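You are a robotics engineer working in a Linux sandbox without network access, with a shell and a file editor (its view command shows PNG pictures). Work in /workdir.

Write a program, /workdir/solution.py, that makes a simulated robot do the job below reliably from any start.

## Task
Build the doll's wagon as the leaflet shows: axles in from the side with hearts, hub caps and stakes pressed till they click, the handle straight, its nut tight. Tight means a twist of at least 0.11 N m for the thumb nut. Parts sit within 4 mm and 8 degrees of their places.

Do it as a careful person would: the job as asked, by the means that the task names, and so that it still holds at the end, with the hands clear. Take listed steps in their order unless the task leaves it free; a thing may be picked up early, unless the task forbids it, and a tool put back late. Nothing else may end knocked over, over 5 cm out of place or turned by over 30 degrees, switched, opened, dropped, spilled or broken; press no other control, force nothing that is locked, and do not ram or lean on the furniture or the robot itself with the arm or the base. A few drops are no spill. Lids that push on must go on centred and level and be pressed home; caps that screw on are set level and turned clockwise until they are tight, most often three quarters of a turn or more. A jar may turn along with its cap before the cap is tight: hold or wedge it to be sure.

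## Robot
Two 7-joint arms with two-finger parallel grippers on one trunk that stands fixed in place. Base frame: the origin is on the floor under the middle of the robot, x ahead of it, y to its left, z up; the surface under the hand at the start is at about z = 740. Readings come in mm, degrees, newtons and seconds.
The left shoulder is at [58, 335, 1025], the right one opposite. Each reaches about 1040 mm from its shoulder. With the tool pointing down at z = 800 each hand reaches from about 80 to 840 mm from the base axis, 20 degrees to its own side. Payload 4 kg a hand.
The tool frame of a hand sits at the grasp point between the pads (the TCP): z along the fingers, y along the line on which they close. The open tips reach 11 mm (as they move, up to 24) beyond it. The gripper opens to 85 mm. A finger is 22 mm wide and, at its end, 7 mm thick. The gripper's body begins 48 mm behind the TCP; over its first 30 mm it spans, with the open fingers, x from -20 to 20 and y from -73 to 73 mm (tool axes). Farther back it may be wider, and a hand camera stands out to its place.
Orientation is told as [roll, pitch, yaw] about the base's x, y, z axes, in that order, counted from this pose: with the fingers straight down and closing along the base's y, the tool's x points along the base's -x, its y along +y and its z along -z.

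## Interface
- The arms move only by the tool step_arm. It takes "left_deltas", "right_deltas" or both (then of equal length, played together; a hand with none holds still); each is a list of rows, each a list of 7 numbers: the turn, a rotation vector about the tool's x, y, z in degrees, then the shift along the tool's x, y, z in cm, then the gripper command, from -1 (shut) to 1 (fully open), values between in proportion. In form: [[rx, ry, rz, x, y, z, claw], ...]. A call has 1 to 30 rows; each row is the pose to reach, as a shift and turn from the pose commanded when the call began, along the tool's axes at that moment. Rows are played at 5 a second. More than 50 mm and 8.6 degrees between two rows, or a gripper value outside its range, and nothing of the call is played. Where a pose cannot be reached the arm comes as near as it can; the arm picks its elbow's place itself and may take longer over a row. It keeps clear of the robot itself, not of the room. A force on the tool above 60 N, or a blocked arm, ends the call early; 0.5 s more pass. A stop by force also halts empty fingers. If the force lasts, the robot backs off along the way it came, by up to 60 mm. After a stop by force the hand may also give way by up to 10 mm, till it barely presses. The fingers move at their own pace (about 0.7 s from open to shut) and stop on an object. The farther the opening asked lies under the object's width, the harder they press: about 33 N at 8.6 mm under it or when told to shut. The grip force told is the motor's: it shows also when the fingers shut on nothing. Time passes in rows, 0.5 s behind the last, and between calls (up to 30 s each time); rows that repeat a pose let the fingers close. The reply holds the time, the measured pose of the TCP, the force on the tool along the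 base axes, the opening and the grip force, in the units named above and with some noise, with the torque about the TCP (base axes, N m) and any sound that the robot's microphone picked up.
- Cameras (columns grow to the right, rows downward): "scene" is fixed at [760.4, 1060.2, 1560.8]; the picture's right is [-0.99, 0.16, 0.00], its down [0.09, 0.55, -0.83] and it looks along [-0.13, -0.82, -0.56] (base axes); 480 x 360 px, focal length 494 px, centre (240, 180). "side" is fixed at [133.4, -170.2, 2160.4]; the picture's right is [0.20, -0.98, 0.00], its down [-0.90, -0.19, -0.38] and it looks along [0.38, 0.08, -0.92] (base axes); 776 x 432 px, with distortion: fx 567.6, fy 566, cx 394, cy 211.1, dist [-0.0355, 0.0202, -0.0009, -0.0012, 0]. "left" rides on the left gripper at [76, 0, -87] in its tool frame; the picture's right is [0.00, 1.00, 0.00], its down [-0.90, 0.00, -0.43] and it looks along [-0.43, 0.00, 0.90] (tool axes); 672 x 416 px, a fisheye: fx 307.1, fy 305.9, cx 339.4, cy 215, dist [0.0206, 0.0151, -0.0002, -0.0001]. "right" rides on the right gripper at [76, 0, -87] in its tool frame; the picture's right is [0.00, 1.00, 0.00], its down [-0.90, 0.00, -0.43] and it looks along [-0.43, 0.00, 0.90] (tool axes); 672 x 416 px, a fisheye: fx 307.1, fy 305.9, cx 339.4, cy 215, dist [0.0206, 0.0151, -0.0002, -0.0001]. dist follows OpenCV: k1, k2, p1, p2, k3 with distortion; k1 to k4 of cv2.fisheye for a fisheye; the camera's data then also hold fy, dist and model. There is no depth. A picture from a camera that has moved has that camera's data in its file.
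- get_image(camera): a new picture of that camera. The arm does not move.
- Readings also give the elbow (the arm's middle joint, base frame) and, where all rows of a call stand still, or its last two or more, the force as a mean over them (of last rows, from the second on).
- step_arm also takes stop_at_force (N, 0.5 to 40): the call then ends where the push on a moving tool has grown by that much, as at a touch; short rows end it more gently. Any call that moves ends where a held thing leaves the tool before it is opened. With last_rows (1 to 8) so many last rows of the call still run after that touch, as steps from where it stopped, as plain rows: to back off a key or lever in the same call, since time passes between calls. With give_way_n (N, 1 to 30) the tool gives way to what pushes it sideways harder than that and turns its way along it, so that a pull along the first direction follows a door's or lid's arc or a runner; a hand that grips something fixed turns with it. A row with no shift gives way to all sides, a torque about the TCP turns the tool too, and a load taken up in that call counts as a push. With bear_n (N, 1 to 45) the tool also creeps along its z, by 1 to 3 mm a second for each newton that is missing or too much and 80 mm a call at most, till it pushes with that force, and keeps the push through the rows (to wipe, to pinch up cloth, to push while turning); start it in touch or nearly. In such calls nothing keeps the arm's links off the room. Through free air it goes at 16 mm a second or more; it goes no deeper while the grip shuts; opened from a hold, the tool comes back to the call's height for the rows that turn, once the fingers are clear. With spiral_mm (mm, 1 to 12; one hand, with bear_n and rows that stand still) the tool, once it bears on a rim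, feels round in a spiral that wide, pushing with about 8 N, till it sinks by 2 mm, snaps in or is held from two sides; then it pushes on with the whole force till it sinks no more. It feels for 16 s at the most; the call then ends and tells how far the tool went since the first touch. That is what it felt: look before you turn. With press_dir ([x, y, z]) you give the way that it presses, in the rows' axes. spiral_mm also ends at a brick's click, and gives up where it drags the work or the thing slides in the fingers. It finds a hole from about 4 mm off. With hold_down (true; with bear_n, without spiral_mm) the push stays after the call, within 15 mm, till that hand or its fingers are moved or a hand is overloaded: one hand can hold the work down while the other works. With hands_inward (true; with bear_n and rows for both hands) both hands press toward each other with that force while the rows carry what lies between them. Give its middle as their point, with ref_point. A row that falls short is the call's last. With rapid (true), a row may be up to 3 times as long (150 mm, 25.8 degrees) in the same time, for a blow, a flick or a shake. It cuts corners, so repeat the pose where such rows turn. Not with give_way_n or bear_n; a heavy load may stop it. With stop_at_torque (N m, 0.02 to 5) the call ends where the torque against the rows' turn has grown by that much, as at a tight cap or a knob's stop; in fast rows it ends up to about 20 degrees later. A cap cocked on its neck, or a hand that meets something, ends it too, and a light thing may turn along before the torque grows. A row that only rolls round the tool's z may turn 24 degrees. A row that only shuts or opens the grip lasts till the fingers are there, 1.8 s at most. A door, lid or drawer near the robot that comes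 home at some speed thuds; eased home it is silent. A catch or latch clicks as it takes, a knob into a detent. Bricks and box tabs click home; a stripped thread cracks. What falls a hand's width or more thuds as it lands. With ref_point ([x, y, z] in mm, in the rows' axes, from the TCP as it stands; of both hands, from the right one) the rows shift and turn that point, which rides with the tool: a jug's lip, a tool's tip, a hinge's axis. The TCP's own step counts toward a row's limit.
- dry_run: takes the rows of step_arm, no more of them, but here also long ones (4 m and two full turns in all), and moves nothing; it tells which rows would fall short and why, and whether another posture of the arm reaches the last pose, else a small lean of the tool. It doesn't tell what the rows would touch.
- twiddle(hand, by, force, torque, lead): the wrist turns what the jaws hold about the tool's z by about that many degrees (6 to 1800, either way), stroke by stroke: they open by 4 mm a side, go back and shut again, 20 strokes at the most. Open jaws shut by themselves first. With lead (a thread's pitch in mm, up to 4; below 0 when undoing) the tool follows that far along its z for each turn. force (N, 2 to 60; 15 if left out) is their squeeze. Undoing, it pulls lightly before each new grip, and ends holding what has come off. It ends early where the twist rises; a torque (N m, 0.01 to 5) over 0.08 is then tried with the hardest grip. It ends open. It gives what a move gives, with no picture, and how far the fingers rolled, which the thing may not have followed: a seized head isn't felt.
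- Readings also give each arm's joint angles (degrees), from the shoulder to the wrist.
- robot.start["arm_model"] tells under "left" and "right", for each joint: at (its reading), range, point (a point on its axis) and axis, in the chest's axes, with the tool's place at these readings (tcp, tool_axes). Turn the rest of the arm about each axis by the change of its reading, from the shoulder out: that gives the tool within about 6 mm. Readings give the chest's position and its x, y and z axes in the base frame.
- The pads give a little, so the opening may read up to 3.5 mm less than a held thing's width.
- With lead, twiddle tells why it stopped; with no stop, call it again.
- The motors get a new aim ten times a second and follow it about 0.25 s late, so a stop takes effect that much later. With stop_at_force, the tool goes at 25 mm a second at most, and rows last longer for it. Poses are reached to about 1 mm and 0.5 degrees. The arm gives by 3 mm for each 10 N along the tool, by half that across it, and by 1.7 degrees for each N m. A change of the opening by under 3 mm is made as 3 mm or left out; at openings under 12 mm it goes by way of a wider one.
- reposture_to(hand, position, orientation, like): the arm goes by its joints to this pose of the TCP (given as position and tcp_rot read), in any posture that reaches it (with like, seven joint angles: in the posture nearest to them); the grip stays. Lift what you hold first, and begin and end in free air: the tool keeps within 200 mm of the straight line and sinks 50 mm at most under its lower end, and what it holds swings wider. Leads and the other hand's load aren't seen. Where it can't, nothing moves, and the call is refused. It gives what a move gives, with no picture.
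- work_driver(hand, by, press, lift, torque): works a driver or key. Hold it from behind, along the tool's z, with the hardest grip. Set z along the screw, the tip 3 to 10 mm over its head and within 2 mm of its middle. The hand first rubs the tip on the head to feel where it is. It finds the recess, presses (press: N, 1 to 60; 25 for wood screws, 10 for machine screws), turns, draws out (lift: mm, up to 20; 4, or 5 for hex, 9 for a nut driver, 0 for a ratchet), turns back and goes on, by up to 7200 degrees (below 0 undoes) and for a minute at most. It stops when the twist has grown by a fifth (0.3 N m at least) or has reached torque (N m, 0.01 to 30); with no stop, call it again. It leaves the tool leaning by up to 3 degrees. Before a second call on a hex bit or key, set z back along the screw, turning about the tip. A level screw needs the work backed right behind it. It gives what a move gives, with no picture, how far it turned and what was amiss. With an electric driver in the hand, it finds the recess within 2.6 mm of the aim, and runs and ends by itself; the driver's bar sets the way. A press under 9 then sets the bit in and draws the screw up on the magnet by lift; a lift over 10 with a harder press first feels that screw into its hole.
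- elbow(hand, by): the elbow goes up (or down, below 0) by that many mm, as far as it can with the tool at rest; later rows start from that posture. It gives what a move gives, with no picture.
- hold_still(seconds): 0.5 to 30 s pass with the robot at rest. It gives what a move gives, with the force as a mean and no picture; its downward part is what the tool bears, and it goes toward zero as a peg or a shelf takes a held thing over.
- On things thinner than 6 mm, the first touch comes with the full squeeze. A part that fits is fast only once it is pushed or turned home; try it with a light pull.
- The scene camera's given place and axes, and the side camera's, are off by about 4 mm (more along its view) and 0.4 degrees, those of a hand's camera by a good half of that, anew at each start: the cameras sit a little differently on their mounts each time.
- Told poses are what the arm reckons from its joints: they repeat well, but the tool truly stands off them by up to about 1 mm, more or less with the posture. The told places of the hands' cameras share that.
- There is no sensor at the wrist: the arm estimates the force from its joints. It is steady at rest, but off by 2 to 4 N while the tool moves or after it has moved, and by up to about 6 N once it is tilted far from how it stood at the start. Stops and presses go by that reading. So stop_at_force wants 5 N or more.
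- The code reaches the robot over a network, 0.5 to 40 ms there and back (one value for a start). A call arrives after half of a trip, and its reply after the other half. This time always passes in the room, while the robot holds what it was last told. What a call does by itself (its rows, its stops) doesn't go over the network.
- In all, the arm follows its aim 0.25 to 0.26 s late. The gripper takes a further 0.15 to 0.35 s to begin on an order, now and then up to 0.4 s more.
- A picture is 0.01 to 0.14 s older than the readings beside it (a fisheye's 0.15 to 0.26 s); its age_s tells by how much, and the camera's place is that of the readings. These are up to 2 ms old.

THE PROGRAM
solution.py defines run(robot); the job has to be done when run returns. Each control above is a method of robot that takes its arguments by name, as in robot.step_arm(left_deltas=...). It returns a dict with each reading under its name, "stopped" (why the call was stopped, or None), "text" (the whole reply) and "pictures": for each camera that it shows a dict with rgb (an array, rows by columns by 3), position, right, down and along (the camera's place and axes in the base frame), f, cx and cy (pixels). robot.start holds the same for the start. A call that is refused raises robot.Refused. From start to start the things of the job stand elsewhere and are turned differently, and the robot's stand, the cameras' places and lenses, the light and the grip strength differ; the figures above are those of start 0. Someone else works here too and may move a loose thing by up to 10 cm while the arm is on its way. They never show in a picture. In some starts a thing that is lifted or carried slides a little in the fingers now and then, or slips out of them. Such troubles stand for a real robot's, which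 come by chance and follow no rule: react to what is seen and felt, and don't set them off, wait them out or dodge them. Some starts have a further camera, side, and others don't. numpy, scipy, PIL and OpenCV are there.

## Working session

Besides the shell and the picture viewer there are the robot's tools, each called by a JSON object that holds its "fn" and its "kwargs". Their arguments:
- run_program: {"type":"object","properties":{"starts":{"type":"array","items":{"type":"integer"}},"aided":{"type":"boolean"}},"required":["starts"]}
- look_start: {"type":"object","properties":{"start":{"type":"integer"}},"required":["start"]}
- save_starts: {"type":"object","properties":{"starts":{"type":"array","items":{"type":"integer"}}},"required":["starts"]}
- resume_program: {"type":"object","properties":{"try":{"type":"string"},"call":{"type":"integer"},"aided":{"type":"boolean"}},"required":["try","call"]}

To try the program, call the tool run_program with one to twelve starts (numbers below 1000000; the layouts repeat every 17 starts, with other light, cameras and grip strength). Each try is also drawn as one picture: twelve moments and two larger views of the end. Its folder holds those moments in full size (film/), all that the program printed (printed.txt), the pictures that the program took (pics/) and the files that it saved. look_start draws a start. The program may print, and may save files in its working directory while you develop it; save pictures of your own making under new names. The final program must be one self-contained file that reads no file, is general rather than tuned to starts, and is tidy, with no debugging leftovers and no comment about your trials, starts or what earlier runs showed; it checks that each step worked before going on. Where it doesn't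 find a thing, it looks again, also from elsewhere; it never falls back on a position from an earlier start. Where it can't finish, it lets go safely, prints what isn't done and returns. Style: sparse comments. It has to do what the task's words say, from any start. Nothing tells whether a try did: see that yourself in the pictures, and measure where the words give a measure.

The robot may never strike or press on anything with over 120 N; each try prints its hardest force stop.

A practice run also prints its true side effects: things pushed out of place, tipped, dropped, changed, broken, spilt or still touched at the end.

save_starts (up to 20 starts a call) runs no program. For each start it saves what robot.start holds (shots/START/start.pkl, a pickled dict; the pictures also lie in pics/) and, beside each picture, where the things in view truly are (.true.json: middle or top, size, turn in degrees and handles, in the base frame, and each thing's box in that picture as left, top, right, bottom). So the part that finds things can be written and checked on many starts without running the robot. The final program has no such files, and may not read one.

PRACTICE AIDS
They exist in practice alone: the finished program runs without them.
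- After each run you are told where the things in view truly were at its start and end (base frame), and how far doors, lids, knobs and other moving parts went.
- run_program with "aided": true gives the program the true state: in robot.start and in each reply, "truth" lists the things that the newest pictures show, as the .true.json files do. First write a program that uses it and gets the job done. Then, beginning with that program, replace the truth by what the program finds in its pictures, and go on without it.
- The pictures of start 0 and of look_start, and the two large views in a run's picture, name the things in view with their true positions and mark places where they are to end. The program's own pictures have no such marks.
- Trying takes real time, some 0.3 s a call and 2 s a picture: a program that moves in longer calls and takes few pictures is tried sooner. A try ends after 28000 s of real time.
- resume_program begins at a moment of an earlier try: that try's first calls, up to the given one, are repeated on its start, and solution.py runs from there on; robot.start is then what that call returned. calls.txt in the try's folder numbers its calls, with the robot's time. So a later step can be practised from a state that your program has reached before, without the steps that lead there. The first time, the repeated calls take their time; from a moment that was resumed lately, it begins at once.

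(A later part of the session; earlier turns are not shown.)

```bash
cd /workdir; ls; wc -l src/*; cat src/g_build.py
```

```text
__pycache__
build.sh
dev
lg
log.txt
mk
pics
runs
shots
solution.py
src
src_proto
start0
tb
tr
v
view.py
views.pkl
   159 src/a_geom.py
   347 src/b_vision.py
   129 src/c_arm.py
   256 src/d_rig.py
   228 src/e_find.py
   319 src/f_handle.py
   599 src/g_build.py
    14 src/z_run.py
  2051 total


# ---------------------------------------------------------------- building

HEART_SIDE, FAR_SIDE = -HALF_WIDTH, HALF_WIDTH
SEATED, HOME = -6.5, -9.0
RAILS = [("long rail", shift(0, y, 12)) for y in (-42, 42)] + [
    ("short rail", shift(x, 0, 22) @ turn(Z * 90)) for x in (-87, 87)]
TIGHT = 0.17
TAPS = [np.zeros(3)] + [r * spin(Z, a)[0] for r, first in ((1, 0), (2, 30)) for a in range(first, 360, 60)]

CARRY = [Grip((-62, 0, -56), Z, s * Y, 22, 30, 20) for s in (1, -1)]
TONGUE_END = (158, 0, -35)
TONGUE = Grip(TONGUE_END, *leaning(Z, -X, 60), 24, 12, 20)
OUTLINE = np.vstack([s.corners for s in SHAPES["body"]]
                    + [put(shift(x, 0, AXLE_DEPTH + 2) @ turn(X * 90), SHAPES["wheel"][0].corners) for x in AXLES])
CROSSBAR = Grip((94, 0, 4.5), *leaning(-Z, -X, 40), 48, 9, 16)
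ON_DECK = frame((-50, 0, tip_of(0)), -Z, -X)
UPRIGHT = shift(7, 0, -DECK) @ OVER     # the body after it is turned over, in its frame before that


def bore(x, y, way=1):
    """The pose of something on the line of an axle that points to the far side, or with way -1 back."""
    return frame((x, y, AXLE_DEPTH), way * Y, -Z)


def bolster(x):
    return Grip((x, 28, -56), *leaning(Z, Y, -30), 22, 18, 20)


def spear(wheel, side, roll, depth):
    """An axle that far through a standing wheel; it points a little down, or the wheel would tip and jam on it."""
    way = side * unit(wheel.pose()[:3, 2] * [1, 1, 0])
    tip = wheel.middle() - 7 * way + 0.7 * Z + depth * (way - 0.087 * Z)
    return frame(tip, way - 0.14 * Z, Z) @ turn(Z * roll)


def tipped(degrees, gap=0.0, spun=True):
    """The wagon, held by its tongue and tipped up from where it lay upside down; `gap` over the table."""
    P = shift(-110 * spun) @ about(TONGUE_END, turn(Z * 180 * spun) @ turn(Y * degrees))
    return shift(0, 0, -gap - put(P, OUTLINE)[:, 2].max()) @ P


def buffer(x, y, camera):
    """The tool with its shut fingers across the line of an axle."""
    return frame((x, y, AXLE_DEPTH), Z, camera * Y) @ shift(0, 0, 8 - tip_of(0))


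# For each stage of the upturned body: its best place, the room it needs, and poses the left and right hand must take.
FOOT = [box((-112, 112), (-67, 67), (-60, 0)), box((100, 182), (-22, 22), (-60, 0))]
STAGES = {
    "axles": ((490, -150, 0),
              FOOT + [box((-95, 95), (-165, -55), (-75, -13)), box((-85, 85), (-245, -55), (-110, -28))],
              [buffer(x, -92, 1) for x in AXLES], [bolster(x).T for x in AXLES]),
    "wheels": ((490, -150, 180), FOOT + [box((-105, 105), (-125, 140), (-75, -11))],
               [buffer(x, 62, -1) for x in AXLES], [buffer(x, -92, -1) for x in AXLES]),
    "upright": ((480, -160, 90), [box((-130, 130), (-95, 95), (-70, 0)), box((130, 262), (-55, 55), (-70, 0))],
                [TONGUE.T, TONGUE.T @ HOVER, tipped(68, 40) @ TONGUE.T, tipped(90, 30) @ TONGUE.T,
                 UPRIGHT @ shift(*STUD) @ CROSSBAR.T, frame((94, 42, -125), Z, X)],
                [frame((149, 0, -70), Z, -X), frame((-80, 42, -125), Z, -X)]),
}


class Builder(Handler):
    """The steps of the leaflet."""

    def __init__(self, robot):
        super().__init__(robot)
        self.places, self.fast, self.overview, self.inspected = {}, set(), None, False

    def choose_places(self):
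        """Picks for each stage a place within easy reach from which few parts have to be moved."""
        staying = self.loose("stake", "cap", "nut", *FLATS)
        for name, ((x, y, yaw), room, *poses) in STAGES.items():
            stored = [] if name == "upright" else self.of("wheel", "axle")
            fixed = [p for t in self.of("rack", "cradle", "block") + stored + self.fixed for p in t.pieces()]
            options = []
            for dx, dy, turned in itertools.product(range(-60, 61, 20), range(-140, 101, 20), range(-20, 21, 10)):
                P = level(x + dx, y + dy, yaw + turned) @ OVER
                zone = [(s, P) for s in room]
                if separation(fixed, zone, 0) >= 0:
                    inside = [t for t in staying if separation(t.pieces(), zone, 0) < 0]
                    options.append((np.hypot(dx, dy) / 80 + abs(turned) / 30 + 0.5 * len(inside), P, inside))
            best = np.inf,
            for cost, P, inside in sorted(options, key=lambda option: option[0]):
                if cost < best[0]:
                    cost += sum(self.cost(h, P @ T, 40, fixed) for h, some in zip(self.hands, poses) for T in some)
                    best = min(best, (cost, P, inside), key=lambda option: option[0])
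            if best[0] == np.inf:
                raise Trouble("there is no room to work")
            self.places[name], self.zones[name] = best[1], [(s, best[1]) for s in room]
            staying = [t for t in staying if t not in best[2]]

    def upright(self):
        return self.body.pose()[2, 2] > 0.9

    def stage(self, name):
        """Clears the place of a stage and brings the body there."""
        body = self.body
        if self.upright():
            self.zones = {name: [(s, body.pose() @ inv(UPRIGHT)) for s in STAGES["upright"][1]]}
            return self.clear(self.zones[name])
        self.zones = {key: self.zones[key] for key in itertools.dropwhile(name.__ne__, self.zones)}
        self.clear(self.zones[name])
        away = inv(self.places[name]) @ body.pose()
        if norm(away[:3, 3]) > 12 or norm(turn_of(away)) > 6 or body.propped:
            choice = self.plan(body, self.takes(body, self.idle(), CARRY), [self.places[name]])
            if choice is None:
                raise Trouble("the body cannot be carried")
            _, hand, grip, goal = choice
            self.take(hand, body, grip)
            self.set_down(hand, body, goal)

    def see_body(self, hand):
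        """Measures where the body stands, from well above."""
        body, before = self.body, self.body.middle()
        across = heading(body.pose()[:3, 1])
        stances = [(across + a + side, tilt) for tilt in (-5, 10, -20, 25) for a in (0, -20, 20, -45, 45) for side in (0, 180)]
        self.overview = self.look_at(hand, before + Z * 20, 250, stances, 0.22)
        if self.overview is None:
            raise Trouble("the wagon cannot be looked at")
        if not self.check(body, [self.overview], least=0.62) or norm(body.middle() - before) > 3:
            body.lost = not self.recognise(body, [self.overview], before, 50)
        if body.lost or norm(body.middle() - before) > 25:
            raise Trouble("the wagon is not where it was")

    def both_views(self, hand, thing, T):
        """Brings a held thing to a pose; pictures of it by its own hand and, from aslant, by the other."""
        self.travel(hand, T @ inv(thing.T), steady=thing.kind == "axle")
        hand.busy = True
        ahead = heading(np.cross(hand.T[:3, 1], Z))
        turns = (90, 120, 60, 140, 40, 160, 20) if thing.kind in ("axle", "stake") else (45, 30, 65, 90, 0, 120, 150)
        stances = [(ahead + s * a, tilt) for tilt in (-22, -8, -34, 10) for a in turns for s in (1, -1)]
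        other = self.other(hand)
        side = self.look(other) if other.busy else self.look_at(other, T[:3, 3] - 15 * Z, 235, stances, 0.15)
        return [self.look(hand)] + [side] * bool(side)

    def in_hand(self, thing, views, target):
        """Measures how a held thing, which may have slid in the fingers, stands to its target."""
        before = thing.T
        starts = [turn(Y * a) @ T for T in guesses(thing) + [shift(0, 0, 8) @ before] for a in (0, -7, 7)]
        snug = self.match(thing, views, SNUG, 8)[1]
        self.match_best(thing, starts, views, SLID, 12)
        gain = self.match(thing, views, SLID, 4)[1] - snug
        if gain < 9 + (0 if len(self.load(thing)) > 1 else 1.5 * norm((thing.T - before)[:3, 3])):
            thing.T = before
        if self.match(thing, views, SNUG, 8, target)[0] < 0.45:
            thing.T = before
            raise Trouble(f"the {thing.kind} sits askew in the fingers")

    def still_there(self, views):
        self.body.lost = self.doubt(self.body, views)
        if self.body.lost:
            raise Trouble("the wagon is not where it was")

    def present(self, hand, thing, place):
        """Brings a held thing to a place in the body's frame and measures both again there."""
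        views = self.both_views(hand, thing, self.body.pose() @ place)
        self.still_there(views)
        self.in_hand(thing, views, self.body)

    def insert(self, hand, thing, goal, way, start, slack, spread=2.0):
        """Slides a held thing `start` mm along `way` to its goal; where it butts, it tries round about."""
        self.make_way(hand)
        across = frame((0, 0, 0), way, np.roll(way, 1) + 0.1)
        for tap in TAPS:
            T = shift(*put(across, tap * spread)) @ goal @ inv(thing.T)
            self.settle(hand, shift(*-way * start) @ T)
            self.line(hand, T, 1.5, stop_at_force=5)
            if (T - hand.T)[:3, 3] @ way < slack:
                return
            self.line(hand, shift(*-way * (start + 4)) @ T, 8)
        raise Trouble(f"the {thing.kind} does not go in")

    def release(self, hand, thing, place, back=HOVER):
        thing.on, thing.T = self.body, place
        self.let_go(hand, back)
        self.confirm(thing, [self.look(hand)])

    def sits(self, thing, views):
        place = thing.T
        seen = self.check(thing, views, (3, 3, 3, 4, 4, 4), 8, 0.45) and norm(put(thing.T - place, thing.centre)) < 5
        thing.T = place
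        return seen

    def confirm(self, thing, views):
        """Makes sure that a fitted part is at its place: if it is not seen there, that it lies nowhere else."""
        place = thing.T
        if self.sits(thing, views) or self.sits(thing, self.watch(thing.middle(), distance=220)):
            return
        expected = thing.middle()
        thing.move_to(None)
        try:
            self.locate(thing)
            astray = norm(thing.middle() - expected) > 5
        except Trouble:
            astray = False
        if astray:
            self.fast.discard(thing)
            raise Trouble(f"the {thing.kind} is not at its place")
        thing.on, thing.T, thing.lost = self.body, place, False

    def part(self, kind, place):
        """The part that is fitted at a place of the body, or None."""
        return next((t for t in self.of(kind) if t.on is self.body and norm((t.T - place)[:3, 3]) < 15), None)

    def press(self, ways, most):
        """Pushes on with these hands, each its way, till something clicks."""
        clicks = self.clicks
        for _ in range(0, most, 2):
            stopped = self.lines({hand: shift(*2 * way) @ hand.aim for hand, way in ways.items()}, 2)
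            if stopped or self.clicks > clicks or any(hand.force @ way < -50 for hand, way in ways.items()):
                break
        return self.clicks > clicks

    def wheel_on_axle(self):
        """An axle in the left hand, the wheel on it and where that stood; it is speared unless it is on already."""
        left = self.left
        for axle, wheel in itertools.product(self.loose("axle"), self.loose("wheel")):
            x, y, z = put(inv(axle.pose()), wheel.middle())
            if np.hypot(x, y) < 12 and -SHAFT < z < 0 and abs(wheel.T[:3, 2] @ axle.T[:3, 2]) > 0.85:
                wheel.on, wheel.T = axle, shift(0, 0, z)
        for wheel in (t for t in self.of("wheel") if t.on in self.of("axle")):
            stood = wheel.pose()
            if wheel.on.on is None:
                self.fetch("axle", [self.body.pose() @ shift(0, 0, -60) @ bore(0, -70)], among=[wheel.on])
            return wheel.on, wheel, stood
        around = self.obstacles(left, self.of("axle"))
        spears = []
        for roll, wheel, side in itertools.product((0, 15, -15), self.loose("wheel"), (1, -1)):
            path = [(solid, spear(wheel, side, roll, -12)) for solid in SHAPES["axle"]]
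            if abs(wheel.pose()[2, 2]) < 0.15 and separation(path, around, 4) >= 4:
                spears.append((spear(wheel, side, roll, 25), wheel, side, roll))
        hemmed = [wheel for wheel in self.loose("wheel") if self.ease(wheel, wheel.pose()) > 1.5]
        goals = [goal for goal, wheel, *_ in spears if wheel in hemmed]
        if self.daring or not self.choose(self.loose("axle"), goals):
            goals = [goal for goal, *_ in spears]
        _, axle, goal = self.fetch("axle", goals)
        wheel, *how = next(rest for T, *rest in spears if T is goal)
        views = self.both_views(left, axle, shift(0, 0, 35) @ spear(wheel, *how, -25))
        wheel.lost = not any(self.check(wheel, views, (give, give, 0.1, 2, 2, 5), 2 * give) for give in (5, 12))
        if wheel.lost:
            raise Trouble("the wheel is not where it was")
        self.in_hand(axle, views, wheel)
        self.make_way(left)
        self.settle(left, spear(wheel, *how, -8) @ inv(axle.T))
        self.line(left, spear(wheel, *how, 25) @ inv(axle.T), 2.5, stop_at_force=5)
        stood, wheel.on, wheel.T = wheel.T, axle, shift(0, 0, -18)
        self.line(left, left.aim @ axle.T @ turn(Z * -how[1]) @ TIP_UP @ turn(Z * how[1]) @ inv(axle.T), 5)
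        self.lift(left, 70)
        return axle, wheel, stood

    def fit_axle(self, x):
        left, right, body = *self.hands, self.body
        self.stage("axles")
        self.see_body(right)
        axle, wheel, stood = self.wheel_on_axle()
        held = inv(axle.T)[2, 3] + 10
        self.travel(left, body.pose() @ shift(0, 0, -70) @ bore(40, -110) @ inv(axle.T) @ turn(Y * 5), steady=True)
        for by in (33, -36):
            self.settle(left, left.aim @ turn(Y * by))
        views = self.both_views(left, axle, body.pose() @ shift(0, 0, -30) @ bore(x, HEART_SIDE - 50))
        along = [shift(0, 0, z) for z in range(int(held), 0, 4)]
        if self.match_best(wheel, along, views, (2, 2, 5, 8, 8, 0), 10)[0] < 0.4:
            wheel.on, wheel.T, wheel.lost = None, stood, True
            raise Trouble("the wheel is not on the axle")
        self.still_there(views)
        self.in_hand(axle, views, body)

        right.busy = True
        self.reach(right, body, bolster(x), STILL)
        right.opening, way, depth = 50, body.pose()[:3, 1], -inv(axle.T)[2, 3] - 38
        self.insert(left, axle, body.pose() @ bore(x, HEART_SIDE + depth), way, depth + 4, depth - 30)
        depth += (left.aim @ axle.T - body.pose() @ bore(x, HEART_SIDE + depth))[:3, 3] @ way
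        pinched = (inv(body.pose()) @ left.aim @ inv(left.held))[1, 3] - HEART_SIDE
        for stroke in [(100 - depth) / 2] * 2:
            start = body.pose() @ bore(x, HEART_SIDE + pinched - stroke) @ left.held
            self.grip(left, 20)
            self.settle(left, start)
< truncated lines 308-331 >
...f.travel(hand, shift(0, 0, 50) @ self.behind(hand, x, out + 20))
        hand.busy = True
        self.settle(hand, self.behind(hand, x, out + 20))
        for gap, pace, force in ((6, 5, 9), (0.5, 2, 6)):
            self.line(hand, self.behind(hand, x, gap), pace, stop_at_force=force)
        if norm((hand.T - self.behind(hand, x, 0))[:3, 3]) > 6:
            raise Trouble("the axle does not slide home")

    def slip_on(self, kind, x, y, start, slack):
        """Puts a wheel or a cap on the far end of an axle, which the right hand backs."""
        left, right = self.hands
        self.stage("wheels")
        self.see_body(right)
        places = [bore(x, y, -1) @ turn(Z * a) for a in (0, 180)]
        goals = [self.body.pose() @ shift(0, 4) @ place for place in places]
        _, thing, goal = self.fetch(kind, goals, right.pieces(self.behind(right, x, 0), 0))
        place = places[goal is goals[1]]
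        self.present(left, thing, shift(0, start + 20, -22) @ place)
        self.push_home(right, x)
        self.insert(left, thing, self.body.pose() @ place, -self.body.pose()[:3, 1], start, slack)
        return thing

    def fit_wheel(self, x):
        wheel = self.slip_on("wheel", x, FAR_SIDE + 8, 31, 12)
        self.release(self.left, wheel, bore(x, FAR_SIDE + 8, -1) @ shift(-1.5))
        self.lift(self.right, 60)

    def fit_cap(self, x):
        left, right, body = *self.hands, self.body
        cap = self.part("cap", bore(x, FAR_SIDE + 15))
        if cap:
            self.see_body(right)
            self.push_home(right, x)
        else:
            cap = self.slip_on("cap", x, FAR_SIDE + 14, 17, 5.5)
            self.release(left, cap, bore(x, FAR_SIDE + 16, -1))
        self.grip(left, 0)
        outside, way = body.pose() @ buffer(x, FAR_SIDE + 51, -1), body.pose()[:3, 1]
        self.travel(left, shift(0, 0, 50) @ outside)
        self.settle(left, outside)
        self.line(left, shift(*-way * 8) @ outside, 3, stop_at_force=6)
        starts = {left: shift(*way * 7) @ left.aim, right: shift(*-way * 7) @ right.aim}
        self.lines({left: shift(*-way * 6) @ left.aim, right: shift(*way * 6) @ right.aim}, 2)
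        clicked = self.press({left: -way, right: way}, 20)
        self.lines(starts, 3)
        self.lines({hand: shift(0, 0, 60) @ hand.aim for hand in starts}, 20)
        for hand in starts:
            hand.busy, hand.free = False, hand.aim
        if not clicked:
            self.see_body(left)
            self.confirm(cap, [self.overview])
            raise Trouble("the hub cap did not click")
        self.fast.add(cap)

    def turn_over(self):
        """Stands the wagon on its rear end by the tongue, turns it about and lets it down on its wheels."""
        left, body = self.left, self.body
        self.stage("upright")
        self.take(left, body, TONGUE, lift=False)
        start, tool = body.pose(), inv(body.T)
        if self.play({left: [start @ tipped(68 * s, 1.5, False) @ tool for s in eased(18)]}):
            raise Trouble("the wagon could not be raised")
        self.lift(left, 40)
        self.travel(left, start @ tipped(68, 40) @ tool, steady=True)
        self.settle(left, start @ tipped(90, 30) @ tool)
        self.line(left, start @ tipped(90, 8) @ tool, 10, stop_at_force=10)
        self.line(left, start @ tipped(90, -1) @ tool, 2, stop_at_force=6)
        self.play({left: [start @ shift(258 * np.sin(np.radians(25 * s))) @ tipped(90 + 25 * s) @ tool
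                          for s in eased(8)]}, stop_at_force=15)
        T = inv(start) @ left.aim
        hinge = put(T @ body.T, TONGUE_END)
        self.play({left: [start @ shift(0, 0, put(tipped(115 + 65 * s), TONGUE_END)[2] - hinge[2])
                          @ about(hinge, turn(Y * 10 * s)) @ T for s in eased(24)]})
        body.on, body.T = None, start @ UPRIGHT
        self.let_go(left)
        self.locate(body)
        if not self.upright():
            raise Trouble("the wagon did not come down on its wheels")

    def fetch_for(self, kind, places, helper=None):
        """Takes a part for one of these places on the wagon, leaving room for a helping hand at a pose."""
        self.stage("upright")
        self.see_body(self.right)
        goals = [self.body.pose() @ place for place in places]
        crowd = [] if helper is None else self.right.pieces(self.body.pose() @ helper, 0)
        hand, thing, goal = self.fetch(kind, goals, crowd)
        return hand, thing, next(place for place, T in zip(places, goals) if T is goal)

    def seat_stake(self, corner):
        hand, stake, place = self.fetch_for("stake", twins("stake", frame((*corner, HOME), -Z, X)))
        self.present(hand, stake, shift(0, 0, 40) @ place)
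        self.insert(hand, stake, self.body.pose() @ place, -Z, 13, 5, 1.8)
        self.release(hand, stake, shift(0, 0, SEATED - HOME) @ place)

    def press_stakes(self, y):
        """Presses the front and the rear stake of a side home, each hand keeping the wagon down for the other."""
        self.stage("upright")
        self.see_body(self.right)
        pair = sorted((self.part("stake", shift(x, y, HOME)) for x in (-87, 87)), key=lambda t: -t.middle()[1])
        for stake in pair:
            self.confirm(stake, [self.overview])
        tops, overs = [put(t.pose(), (0, 0, -48)) for t in pair], {}
        for hand, top in zip(self.hands, tops):
            self.grip(hand, 0)
            outward, around = unit(top - np.mean(tops, 0)), self.obstacles(hand, pair)
            poses = [frame(top + Z * (tip_of(0) + 5), -Z, spin(Z, a) @ outward) for a in (0, -30, 30, -60, 60, -90, 90)]
            overs[hand] = min(poses, key=lambda T: round(self.cost(hand, T, 0, around), 1))
            self.travel(hand, shift(0, 0, 30) @ overs[hand])
            hand.busy = True
        self.lines(overs, 15)
        due = self.clicks + len(set(pair) - self.fast)
        self.lines({hand: shift(0, 0, -12) @ T for hand, T in overs.items()}, 2)
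        for hand, stake in zip(self.hands, pair):
            if self.clicks < due and stake not in self.fast and self.press({hand: -Z}, 22):
                self.fast.add(stake)
            self.line(hand, shift(0, 0, -12) @ overs[hand], 4)
        if self.clicks >= due:
            self.fast.update(pair)
        self.lines({hand: shift(0, 0, 3) @ T for hand, T in overs.items()}, 3)
        self.lines({hand: shift(0, 0, 50) @ T for hand, T in overs.items()}, 20)
        for hand, stake in zip(self.hands, pair):
            hand.busy, hand.free = False, hand.aim
            stake.T = shift(0, 0, HOME - stake.T[2, 3]) @ stake.T
        if not self.fast.issuperset(pair):
            raise Trouble("a stake did not click")

    def fit_rail(self, kind, place):
        hand, rail, place = self.fetch_for(kind, twins(kind, place))
        self.present(hand, rail, shift(0, 0, 60 - place[2, 3]) @ place)
        self.insert(hand, rail, shift(0, 0, -0.5) @ self.body.pose() @ place, -Z, 43.5 - place[2, 3], 7)
        self.release(hand, rail, place)

    def fit_handle(self):
        left, right, body = *self.hands, self.body
        _, handle, place = self.fetch_for("handle", [shift(*STUD)], ON_DECK)
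        self.present(left, handle, shift(0, 0, 45) @ place)
        self.grip(right, 0)
        deck = body.pose() @ ON_DECK
        self.travel(right, shift(0, 0, 55) @ deck)
        right.busy = True
        self.settle(right, shift(0, 0, 4) @ deck)
        self.line(right, shift(0, 0, -7) @ deck, 2)
        T = body.pose() @ place @ inv(handle.T)
        self.settle(left, shift(0, 0, 26) @ T)
        self.line(left, shift(0, 0, 14) @ T, 1.5, stop_at_force=5)
        if (left.T - T)[2, 3] > 16.5:
            self.play({left: [left.aim] * 3}, bear_n=8, spiral_mm=4)
            left.aim = left.T
        self.line(left, shift(0, 0, (T - left.aim)[2, 3] - 0.5) @ left.aim, 2.5, stop_at_force=6)
        if (left.T - T)[2, 3] > 5:
            raise Trouble("the handle does not go on its stud")
        handle.on, handle.T = body, place
        self.let_go(left)
        self.lift(right, 60)

    def see_handle(self, hand):
        """Measures how the handle hangs on its stud."""
        handle = self.part("handle", shift(*STUD))
        self.see_body(hand)
        before = handle.T
        for droop, swing in itertools.product((8, 0), (0, -12, 12)):
            handle.T = shift(*STUD) @ shift(0, 0, droop / 4) @ turn(Z * swing) @ turn(Y * droop)
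            if self.check(handle, [self.overview], (1, 1, 2, 2, 6, 10), 12, 0.6) and norm(handle.T[:2, 3] - STUD[:2]) < 4:
                return
        handle.T = before
        self.confirm(handle, [self.overview])

    def hold_handle(self):
        """The left hand takes the handle by its crossbar and holds it level and straight."""
        left, handle = self.left, self.part("handle", shift(*STUD))
        self.reach(left, handle, CROSSBAR, (2, 2, 3, 2, 10, 10))
        left.busy, left.opening, handle.T = True, CROSSBAR.opening, shift(*STUD)
        self.line(left, handle.pose() @ CROSSBAR.T, 3)

    def fit_nut(self):
        left, right, body = *self.hands, self.body
        nut = self.part("nut", shift(*STUD) @ shift(0, 0, 12))
        self.see_handle(left)
        if nut:
            self.hold_handle()
        else:
            _, nut, place = self.fetch_for("nut", [shift(*STUD) @ shift(0, 0, 16)])
            self.hold_handle()
            self.present(right, nut, shift(0, 0, 40) @ place)
            T = body.pose() @ place @ inv(nut.T)
            self.settle(right, shift(0, 0, 10) @ T)
            self.line(right, T, 1.5, stop_at_force=6)
            self.play({right: [shift(*2.5 * np.sin(np.pi * s) * spin(Z, 1080 * s)[0]) @ right.aim
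                               for s in np.linspace(0, 1, 28)]})
            nut.on, nut.T = body, place
        self.screw(nut)
        self.let_go(right)
        self.let_go(left)

    def screw(self, nut):
        """Turns the nut in strokes short enough to keep the fingers off the front rail, till it is tight."""
        right = self.right
        self.grip(right, 36)
        for stroke in range(60):
            T = self.body.pose() @ frame(put(nut.T, (0, 0, 7 + tip_of(24))), -Z, -X) @ turn(Z * -35)
            if norm((T - right.T)[:3, 3]) > 20:
                self.travel(right, T @ HOVER)
            self.line(right, T, 25)
            if stroke == 3 and not self.sits(nut, [self.look(self.left), self.look(right)]):
                self.let_go(right)
                self.let_go(self.left)
                self.confirm(nut, [self.look(self.left)])
                raise Trouble("the nut was not seen on its stud")
            reply = self.call("twiddle", hand="right", by=70, lead=1.25, torque=TIGHT)
            right.aim, right.claw, right.opening = right.T, 36 / 42.5 - 1, 38
            if "torque asked for" in (reply["stopped"] or ""):
                nut.T = shift(0, 0, STUD[2] + 9 - nut.T[2, 3]) @ nut.T
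                self.fast.add(nut)
                return
            nut.T = shift(0, 0, -0.24 * (nut.T[2, 3] > STUD[2] + 9)) @ nut.T
        raise Trouble("the nut does not get tight")

    def inspect(self):
        """Tightening the nut drags the body along its axles, so these are pushed home once more."""
        right = self.right
        self.see_body(right)
        for x in AXLES:
            if not self.daring and self.cost(right, self.behind(right, x, 20), 0, self.obstacles(right)) < np.inf:
                self.push_home(right, x)
                self.line(right, self.behind(right, x, 12), 4)
                self.lift(right, 70)
        self.see_body(right)
        for thing in self.of(*FLATS):
            self.confirm(thing, [self.overview])
        self.inspected = True

    def steps(self):
        """The steps that are still to do, in the leaflet's order, as (name, method, arguments)."""
        ends, sides = dict(zip(AXLES, ("front", "rear"))), {42: "left", -42: "right"}
        for x, end in ends.items():
            if not self.part("axle", bore(x, HEART_SIDE - 14 + SHAFT)):
                yield f"{end} axle", self.fit_axle, x
        for x, end in ends.items():
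            if not self.part("wheel", bore(x, FAR_SIDE + 7)):
                yield f"second {end} wheel", self.fit_wheel, x
        for x, end in ends.items():
            if self.part("cap", bore(x, FAR_SIDE + 15)) not in self.fast:
                yield f"{end} hub cap", self.fit_cap, x
        if not self.upright():
            yield "turning the wagon over", self.turn_over
        for x, y in CORNERS:
            if not self.part("stake", shift(x, y, HOME)):
                yield f"{'front' if x > 0 else 'rear'} {sides[y]} stake", self.seat_stake, (x, y)
        for y, side in sides.items():
            if any(self.part("stake", shift(x, y, HOME)) not in self.fast for x in (-87, 87)):
                yield f"pressing the {side} stakes", self.press_stakes, y
        for name, (kind, place) in zip(("right", "left", "rear", "front"), RAILS):
            if not self.part(kind, place):
                yield f"{name} rail", self.fit_rail, kind, place
        if not self.part("handle", shift(*STUD)):
            yield "handle", self.fit_handle
        if self.part("nut", shift(*STUD) @ shift(0, 0, 12)) not in self.fast:
            yield "thumb nut", self.fit_nut
        if not self.inspected:
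            yield "last check", self.inspect

    def tidy_up(self):
        """Frees the hands after a step that went wrong and finds what has got lost. An axle with its wheel on
        is hard to pick up, so it waits in the hand."""
        kept = [t for t in self.of("axle") if t.on is self.left and len(self.load(t)) > 1 and self.daring < 2]
        self.free_hands(kept)
        for axle in kept:
            self.travel(self.left, self.places["axles"] @ shift(0, 0, -150) @ bore(40, -250) @ turn(Y * 3) @ inv(axle.T), steady=True)
            self.left.busy = True
        if not self.body.lost:
            self.attempt(self.see_body, self.right)
        for thing in sorted((t for t in self.things if t.lost), key=lambda t: t is not self.body):
            self.locate(thing)

    def build(self):
        failures = {}
        for name, step, *arguments in iter(lambda: next(self.steps(), None), None):
            self.daring = 0.6 * failures.get(name, 0)
            trouble = self.attempt(step, *arguments)
            for hand in self.hands:
                hand.busy &= bool(trouble)
            while trouble:
                print(f"{name}: {trouble}")
                failures[name] = failures.get(name, 0) + 1
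                if failures[name] > 7:
                    return
                self.daring = 0.6 * failures[name]
                trouble = self.attempt(self.tidy_up)

    @staticmethod
    def attempt(action, *arguments):
        """Does something; returns the trouble it ran into, if any."""
        try:
            action(*arguments)
        except Exception as trouble:
            return trouble
        return None
```

```bash
cd /workdir; sed -n 300,335p src/g_build.py; cat src/c_arm.py src/d_rig.py
```

```text
    def push_home(self, hand, x, out=0.0):
        """Pushes an axle that stands out by so much home with the shut fingers, which stay behind its head."""
        self.grip(hand, 0)
        self.travel(hand, shift(0, 0, 50) @ self.behind(hand, x, out + 20))
        hand.busy = True
        self.settle(hand, self.behind(hand, x, out + 20))
        for gap, pace, force in ((6, 5, 9), (0.5, 2, 6)):
            self.line(hand, self.behind(hand, x, gap), pace, stop_at_force=force)
        if norm((hand.T - self.behind(hand, x, 0))[:3, 3]) > 6:
            raise Trouble("the axle does not slide home")

    def slip_on(self, kind, x, y, start, slack):
        """Puts a wheel or a cap on the far end of an axle, which the right hand backs."""
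        left, right = self.hands
        self.stage("wheels")
        self.see_body(right)
        places = [bore(x, y, -1) @ turn(Z * a) for a in (0, 180)]
        goals = [self.body.pose() @ shift(0, 4) @ place for place in places]
        _, thing, goal = self.fetch(kind, goals, right.pieces(self.behind(right, x, 0), 0))
        place = places[goal is goals[1]]
        self.present(left, thing, shift(0, start + 20, -22) @ place)
        self.push_home(right, x)
        self.insert(left, thing, self.body.pose() @ place, -self.body.pose()[:3, 1], start, slack)
        return thing

    def fit_wheel(self, x):
        wheel = self.slip_on("wheel", x, FAR_SIDE + 8, 31, 12)
        self.release(self.left, wheel, bore(x, FAR_SIDE + 8, -1) @ shift(-1.5))
        self.lift(self.right, 60)

    def fit_cap(self, x):
        left, right, body = *self.hands, self.body
        cap = self.part("cap", bore(x, FAR_SIDE + 15))
        if cap:
            self.see_body(right)
            self.push_home(right, x)


# ---------------------------------------------------------------- arms

MOUNT = frame((76, 0, -87), (-0.4298, 0, 0.9029), Y)
PALM = [box((-20, 20), (-38, 38), (-80, -62), "finger"), box((-60, -30), (-18, 18), (-126, -78), "finger"),
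        lathe([(-142, 42), (-85, 44), (-72, 30)], "finger", sides=12),
        lathe([(-340, 48), (-142, 46)], "arm", sides=12),
        Solid([(x, y, z) for x, z in ((56, -88), (94, -70), (110, -104), (95, -190), (40, -205), (40, -130))
               for y in (-32, 32)])]
FINGERS = {}


def tip_of(width):
    """How far the finger tips reach beyond the TCP at an opening."""
    return np.sqrt(57.5 ** 2 - (width / 2 - 5.5) ** 2) - 33


def gripper(width):
    width = int(round(np.clip(width, 0, 85)))
    if width not in FINGERS:
        w, t = width / 2, tip_of(width)
        outlines = [(11, [(w, t), (w + 7.5, t), (w + 9, t - 37), (w, t - 37)]),
                    (13.5, [(w + 8, t - 25), (w + 31, t - 47), (w + 31, t - 57), (w + 1, t - 48)]),
                    (19.5, [(w + 2, t - 41), (w + 13, t - 41), (20, -80), (7, -80)]),
                    (9, [(w + 31, t - 49), (w + 20, t - 54), (30, -88), (62 + width / 12, -64 - width / 3.5)])]
        FINGERS[width] = [Solid([(x, s * y, z) for y, z in yz for x in (-half, half)], "finger")
                          for half, yz in outlines for s in (-1, 1)]
    return FINGERS[width] + PALM


def spin(axis, degrees):
    return turn(axis * degrees)[:3, :3]


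class Hand:
    def __init__(self, start, name):
        self.name = name
        self.side = 1 if name == "left" else -1
        self.mount, self.tint, self.wall = MOUNT, None, -np.inf
        self.claw, self.opening, self.held, self.busy = 1.0, 85.0, None, False
        model = start["arm_model"][name]
        chest = frame(start["chest position"], start["chest axes"][2], start["chest axes"][0])
        self.rest, self.limits = np.array(model["at"]), np.array(model["range"])
        self.points, self.axes = put(chest, model["point"]), unit(np.array(model["axis"]) @ chest[:3, :3].T)
        self.tool = chest @ frame(model["tcp"], model["tool_axes"][2], model["tool_axes"][0])
        straight, (self.shoulder, elbow, wrist) = self.forward(np.zeros(7))
        self.straight, self.stem = straight[:3, :3], norm(straight[:3, 3] - wrist)
        self.signs = np.sign([turn_of(self.forward(e)[0] @ inv(straight)).sum() for e in np.eye(7)])
        self.bones = elbow[2] - self.shoulder[2], wrist[2] - elbow[2]
        self.links = [lathe([(-30, r), (b + 30, r)], "arm", sides=10) for b, r in zip(self.bones, (85, 50))]
        self.read(start)
        self.aim = self.free = self.T
        self.berth = shift(*((330, 500, 1000) if name == "left" else (370, -360, 1000)))
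        T = self.berth @ turn(Y * 180)
        self.parked = self.pieces(T, 85, self.joints(T)) + [(lathe([(-210, 125), (20, 125)], "arm", sides=8), T)]

    def read(self, reply):
        get = lambda key: np.array(reply[f"{self.name}_{key}"], float)
        self.T = shift(*get("position"))
        self.T[:3, :3] = Rotation.from_euler("xyz", get("tcp_rot"), degrees=True).as_matrix() * [-1, 1, -1]
        self.q, self.width, self.force = get("joint angles"), float(get("grip_width")), get("ft_force")

    def pose(self, view=None):
        return view.tools[self] if view else self.T

    def span(self):
        return max(self.width, 42.5 * (self.claw + 1))

    def forward(self, q):
        """The tool's pose and the places of shoulder, elbow and wrist at these joint angles."""
        T, joints = np.eye(4), []
        for point, axis, by in zip(self.points, self.axes, q - self.rest):
            joints.append(put(T, point))
            T = T @ about(point, turn(axis * by))
        return T @ self.tool, joints[1::2]

    def joints(self, T, swivel=0.0, passes=2):
        """Joint angles for a pose with the elbow up (swivelled inward by that much); None if out of reach."""
        wrist = aim = T[:3, 3] - self.stem * T[:3, 2]
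        a, b = self.bones
        q = None
        for _ in range(passes):
            aim = aim if q is None else aim + wrist - self.forward(q)[1][2]
            line = aim - self.shoulder
            d = norm(line)
            if not 200 < d < a + b - 1:
                return None
            up = spin(line / d, self.side * swivel) @ unit(Z - line * line[2] / d ** 2)
            hinge = np.cross(up, line / d)
            upper = spin(hinge, -np.degrees(np.arccos((a * a + d * d - b * b) / (2 * a * d)))) @ line / d
            A = np.column_stack([np.cross(hinge, upper), hinge, upper])
            bend = angle(upper, line - a * upper)
            first, second = (Rotation.from_matrix(M).as_euler("ZYZ", degrees=True)
                             for M in (A, (A @ spin(Y, bend)).T @ T[:3, :3] @ self.straight.T))
            if abs(first[2]) > 100:
                first = wrap(first * [1, -1, 1] + [180, 0, 180])
            q = np.r_[first, bend, second] * self.signs
        return q

    def strain(self, q):
        """How awkward a posture is, or how near the wall its elbow: 0 is easy, 1 and more is not to be used."""
        if q is None:
            return 9.0
        room = np.minimum(q - self.limits[:, 0], self.limits[:, 1] - q)
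        elbow = self.shoulder[1] + self.bones[0] * np.sin(np.radians(q[:2] * self.signs[:2])).prod()
        return max(*(1 - (room - 4) / 20), (45 - q[5]) / 27, (38 - q[3]) / 20, (self.wall + 180 - elbow) / 80, 0)

    def posture(self, T, passes=2):
        """The easiest of a few postures for a pose, and its strain."""
        best = None, 9.0
        for swivel in (0, -20, 15):
            q = self.joints(T, swivel, passes)
            cost = self.strain(q) + abs(swivel) / 60
            if cost < best[1]:
                best = q, cost
            if q is None or best[1] < 0.3:
                break
        return best

    def pieces(self, T=None, width=None, q=None):
        """The gripper and, where the joint angles are known, the arm."""
        if T is None:
            T, q = self.T, self.q
        pieces = [(s, T) for s in gripper(self.width if width is None else width)]
        if q is not None:
            joints = self.forward(q)[1]
            pieces += [(s, frame(a, b - a, X + 0.1 * Y)) for s, a, b in zip(self.links, joints, joints[1:])]
        return pieces


def pointing(yaw, tilt=0.0):
    """The tool pointing down, turned by yaw and tilted with its camera side up."""
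    return turn(Z * yaw) @ turn(Y * (180 + tilt))


def eased(count):
    """Shares of a way for its rows: evenly spaced but for a gentle start and end."""
    pace = np.minimum(np.minimum(np.arange(count + 3) + 1, np.arange(count + 3)[::-1] + 1) / 2.5, 1)
    return np.cumsum(pace) / pace.sum()


def rows_for(A, B, step=38.0):
    return int(max(norm(B[:3, 3] - A[:3, 3]) / step, norm(turn_of(inv(A) @ B)) / min(7.0, step / 2))) + 1


TOP = Thing("table", shift(), solids=[box((180, 1100), (-1000, 1500), (TABLE - 40, TABLE))])
WALL = -535
TRUNK = Thing("trunk", shift(), solids=[box((-200, 150), (-480, 480), (0, 830)), box((-200, 90), (-90, 90), (0, 1700))])


def furniture(block):
    """The walls, the leaflets and the chair kit, which stand round the four-hole block."""
    leaflets = [Solid([(x, y, z) for x, z in ((42, 0), (183, 265), (245, 0)) for y in ys], "paper")
                for ys in ((-180, 252), (588, 1020))]
    return Thing("room", shift(*block.T[:3, 3]), solids=leaflets + [
        box((-900, 400), (-900, WALL), (-700, 1500)), box((250, 600), (-900, 1500), (-700, 1500)),
        box((-220, -120), (476, 666), (0, 160), "rods"), box((-230, 42), (600, 1100), (0, 30))])


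class Rig:
    """The two arms in the room: moving without touching, and looking."""

    def __init__(self, robot):
        self.robot = robot
        self.hands = self.left, self.right = [Hand(robot.start, name) for name in ("left", "right")]
        self.things, self.fixed, self.clicks = [], [TRUNK], 0

    def call(self, control, **arguments):
        try:
            reply = getattr(self.robot, control)(**arguments)
        except self.robot.Refused as refusal:
            raise Trouble(f"a move was refused: {refusal}") from None
        if control != "get_image":
            for hand in self.hands:
                hand.read(reply)
            self.clicks += str(reply.get("heard")).count("snap")
        return reply

    def other(self, hand):
        return self.right if hand is self.left else self.left

    def idle(self):
        return [hand for hand in self.hands if not hand.busy]

    def load(self, hand):
        return [t for t in self.things if t.rides(hand)]

    def scene(self):
        return [t for t in self.things if not t.lost] + self.fixed[1:]

    def lose(self, hand):
        for thing in self.load(hand):
            if thing.on is hand or thing.on.kind == "axle":
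                thing.move_to(None)
                thing.lost = True

    def clutter(self, *skip):
        return [p for t in self.scene() + [TRUNK] if not any(t.rides(s) for s in skip) for p in t.pieces()]

    def obstacles(self, hand, skip=()):
        """What the hand has to miss; an idle other hand counts as parked."""
        other = self.other(hand)
        return self.clutter(hand, *skip) + (other.pieces() if other.busy else other.parked)

    def cost(self, hand, T, width, obstacles):
        """How bad it is for the hand to be at T; infinite if it cannot be."""
        q, strain = hand.posture(T, 1)
        if strain >= 1:
            return np.inf
        pieces = hand.pieces(T, width, q)
        gap = separation(pieces, obstacles, 10)
        return np.inf if gap < 1 or separation(pieces, TOP.pieces(), 1) < 0.5 else strain + 3 / gap - 0.3

    def play(self, paths, **options):
        """Moves each hand through its poses; returns why they stopped short, if they did."""
        for first in range(0, len(next(iter(paths.values()))), 28):
            parts = {hand: [hand.aim] + poses[first:first + 28] for hand, poses in paths.items()}
            rows = {f"{hand.name}_deltas": [[*map(float, turn_of(D)), *map(float, D[:3, 3] / 10), hand.claw]
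                                            for D in inv(hand.aim) @ part[1:]] for hand, part in parts.items()}
            reply = self.call("step_arm", **rows, **options)
            touched = "force on the tool changed" in (reply["stopped"] or "")
            for hand, part in parts.items():
                if touched:
                    fine = [between(A, B, s) for A, B in zip(part, part[1:]) for s in np.linspace(0, 1, 12)]
                    hand.aim = min(fine, key=lambda T: norm(T[:3, 3] - hand.T[:3, 3]))
                elif reply["stopped"] or f"{hand.name} hand out of reach" in reply["text"]:
                    hand.aim = hand.T
                else:
                    hand.aim = part[-1]
            for hand in self.hands:
                gone = f"({hand.name} hand): the held thing left" in (reply["stopped"] or "")
                if self.load(hand) and hand.claw == -1 and (gone or hand.width < 1.5):
                    self.lose(hand)
                    raise Trouble(f"something slipped from the {hand.name} hand")
            if reply["stopped"]:
                return reply["stopped"]
        return None

    def lines(self, goals, step, **options):
        shares = eased(max(rows_for(hand.aim, T, step) for hand, T in goals.items()))
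        return self.play({hand: [between(hand.aim, T, s) for s in shares] for hand, T in goals.items()}, **options)

    def line(self, hand, T, step=25.0, **options):
        return self.lines({hand: T}, step, **options)

    def settle(self, hand, T):
        if self.line(hand, T, 20):
            raise Trouble("the arm was stopped")

    def grip(self, hand, width):
        hand.claw = float(np.clip(width / 42.5 - 1, -1, 1))
        self.play({hand: [hand.aim] * 3})

    def leg(self, hand, A, qa, B, qb, steady):
        """Poses and postures from A to B: by the joints, or `steady`, turning only about the vertical."""
        if steady:
            rough = (qb - qa) @ (hand.signs * [1, 0, 0, 0, 0, 0, -1])
            yaw = rough + wrap(heading(B[:3, 1]) - heading(A[:3, 1]) - rough)
            unturned = about(B[:3, 3], turn(-Z * yaw)) @ B
            count = rows_for(A, unturned, 30) + int(abs(yaw) / 6.5)
            poses = [between(A, unturned, s) for s in eased(count)]
            poses = [about(T[:3, 3], turn(Z * yaw * s)) @ T for T, s in zip(poses, eased(count))]
            postures = [hand.joints(T) for T in poses]
            if any(hand.strain(q) > 1.1 for q in postures) or abs(np.diff([qa, *postures], axis=0))[:, 6].max() > 90:
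                return None
            return poses, postures
        rough = [hand.forward(qa + (qb - qa) * s)[0] for s in np.linspace(0, 1, 9)]
        count = int(max(rows_for(a, b, 38 / 10) for a, b in zip(rough, rough[1:])) * 0.8) + 1
        count = max(count, int(max(norm(turn_of(inv(a) @ b)) for a, b in zip(rough, rough[1:])) * 8 / 7) + 1)
        postures = [qa + (qb - qa) * s for s in eased(count)]
        return [hand.forward(q)[0] for q in postures[:-1]] + [B], postures

    def raised(self, hand, T, height):
        """A pose over T, drawn in toward the shoulder as far as need be, and its posture."""
        inward = unit((hand.shoulder - T[:3, 3]) * [1, 1, 0])
        for pull in (0, 50, 100, 160, -60):
            above = shift(*inward * pull + Z * height) @ T
            q, strain = hand.posture(above)
            if strain < 1:
                return above, q
        return None

    def way(self, hand, T, steady, obstacles):
        """The legs of the first clear way to T, or None."""
        start, goal = (hand.T, hand.q), (T, hand.posture(T)[0])
        load = [(s, inv(hand.T) @ P) for t in self.load(hand) for s, P in t.pieces()]

        def gap(P, q):
            return separation(hand.pieces(P, hand.span(), q) + [(s, P @ G) for s, G in load], obstacles, 20)

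        ends = [(gap(P, q) - 1.5, P[:3, 3]) for P, q in (start, goal)]
        if ends[1][0] < -3:
            return None
        turned = shift(*-T[:3, 3]) @ T if steady else pointing(hand.side * np.clip(160 - goal[1][6], 20, 300))
        routes = [[]] + [[self.raised(hand, P, h) for P, h in ((hand.T, a), (T, b)) if h]
                         for a, b in ((60, 0), (0, 60), (60, 60), (130, 0), (0, 130), (130, 130), (220, 220))]
        routes += [route[:1] + [self.raised(hand, shift(x, y * hand.side, 1010) @ turned, 0)] + route[1:]
                   for x, y in ((470, 140), (470, 400)) for route in ([], routes[3], routes[6])]
        out = [self.raised(hand, shift(x, 130 * hand.side) @ P, 50) for P in (hand.T, T) for x in (0, -90, 90)]
        routes += [[stop] for stop in out] + [[a, b] for a in out[:3] for b in routes[2] + out[3:4]]
        for care, route in itertools.product((1.0, 0.4), routes):
            if any(stop is None for stop in route):
                continue
            stops = [start, *route, goal]
            legs = [self.leg(hand, *a, *b, steady) for a, b in zip(stops, stops[1:])]
            if all(legs) and all(gap(P, q) >= min(18 * care, *(min(g, g * care) + care * norm(P[:3, 3] - p) / 5 for g, p in ends))
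                                 for leg in legs for P, q in zip(*leg)):
                return legs
        return None

    def travel(self, hand, T, steady=False):
        other = self.other(hand)
        q = hand.posture(T)[0]
        if q is None:
            raise NoWay("a place is out of reach")
        obstacles = self.clutter(hand) + TOP.pieces()
        near = not other.busy and separation(hand.pieces(T, 85, q), other.pieces(), 130) < 130
        legs = None if near else self.way(hand, T, steady, obstacles + other.pieces())
        if legs is None and not other.busy:
            self.park(other)
            legs = self.way(hand, T, steady, obstacles + other.pieces())
        if legs is None:
            raise NoWay("no clear way")
        for poses, postures in legs:
            # The elbow wanders as the joints turn, so near a wall it is checked more often.
            room = [p for t in self.fixed[1:] for p in t.pieces()]
            gap = min(separation(hand.pieces(P, 0, q)[-2:-1], room, 310) for P, q in zip(poses, postures))
            swing, drift = norm(np.diff(postures, axis=0), axis=1).sum(), np.clip(gap / 4, 15, 60)
            calls = min(int(swing / max(gap / 3.5, 15)) + 1, len(poses) // 2)
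            for part in np.array_split(np.arange(len(poses)), calls):
                stopped = self.play({hand: [poses[i] for i in part]})
                if stopped:
                    raise Trouble(f"stopped on the way: {stopped}")
                if norm(hand.forward(hand.q)[1][1] - hand.forward(postures[part[-1]])[1][1]) > drift:
                    self.reposture(hand, poses[part[-1]], postures[part[-1]])
                hand.aim = between(hand.aim, hand.T, 1 if norm(hand.aim[:3, 3] - hand.T[:3, 3]) > 1.3 else 0.3)
                hand.free = hand.aim

    def reposture(self, hand, T, q):
        angles = Rotation.from_matrix(T[:3, :3] * [-1, 1, -1]).as_euler("xyz", degrees=True)
        with contextlib.suppress(Trouble):
            self.call("reposture_to", hand=hand.name, position=T[:3, 3].tolist(), orientation=angles.tolist(),
                      like=q.tolist())
            hand.aim = T

    def park(self, hand):
        if norm(hand.T[:3, 3] - hand.berth[:3, 3]) > 20:
            yaw = np.clip(180 - hand.q[6], 40, 320)
            other = self.other(hand)
            busy, other.busy = other.busy, True
            try:
                self.travel(hand, hand.berth @ pointing(hand.side * yaw))
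            finally:
                other.busy = busy

    def make_way(self, hand):
        """Parks the other hand if it stands idle near this one."""
        other = self.other(hand)
        if not other.busy and separation(hand.pieces(), other.pieces(), 110) < 110:
            self.park(other)

    def look(self, hand):
        self.call("hold_still", seconds=0.5)
        return View(hand, self.call("get_image", camera=hand.name)["pictures"][hand.name], self.hands)

    def look_at(self, hand, point, distance, stances, aside=0.05):
        """Looks at a point, which is to lie `aside` from the picture's middle away from the fingers, from the first
        of the (yaw, tilt) stances that the arm can take with ease; from farther off if need be."""
        obstacles, barred = self.obstacles(hand) + TOP.pieces(), []
        for far in np.multiply(distance, (1, 1.25, 1.55)):
            options = []
            for rank, (yaw, tilt) in enumerate(stances):
                T = pointing(yaw, tilt)
                T = shift(*point - put(T @ MOUNT, far * unit(Z - aside * Y))) @ T
                q, strain = hand.posture(T)
                options += [(strain + rank / len(stances) / 2, T, q)] * int(strain < 1)
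            for _, T, q in sorted(options, key=lambda option: option[0]):
                if all(norm(T[:3, 3] - p) > 70 for p in barred):
                    if separation(hand.pieces(T, hand.span(), q), obstacles, 25) >= 25:
                        with contextlib.suppress(NoWay):
                            self.travel(hand, T)
                            return self.look(hand)
                        barred.append(T[:3, 3])
        return None
```

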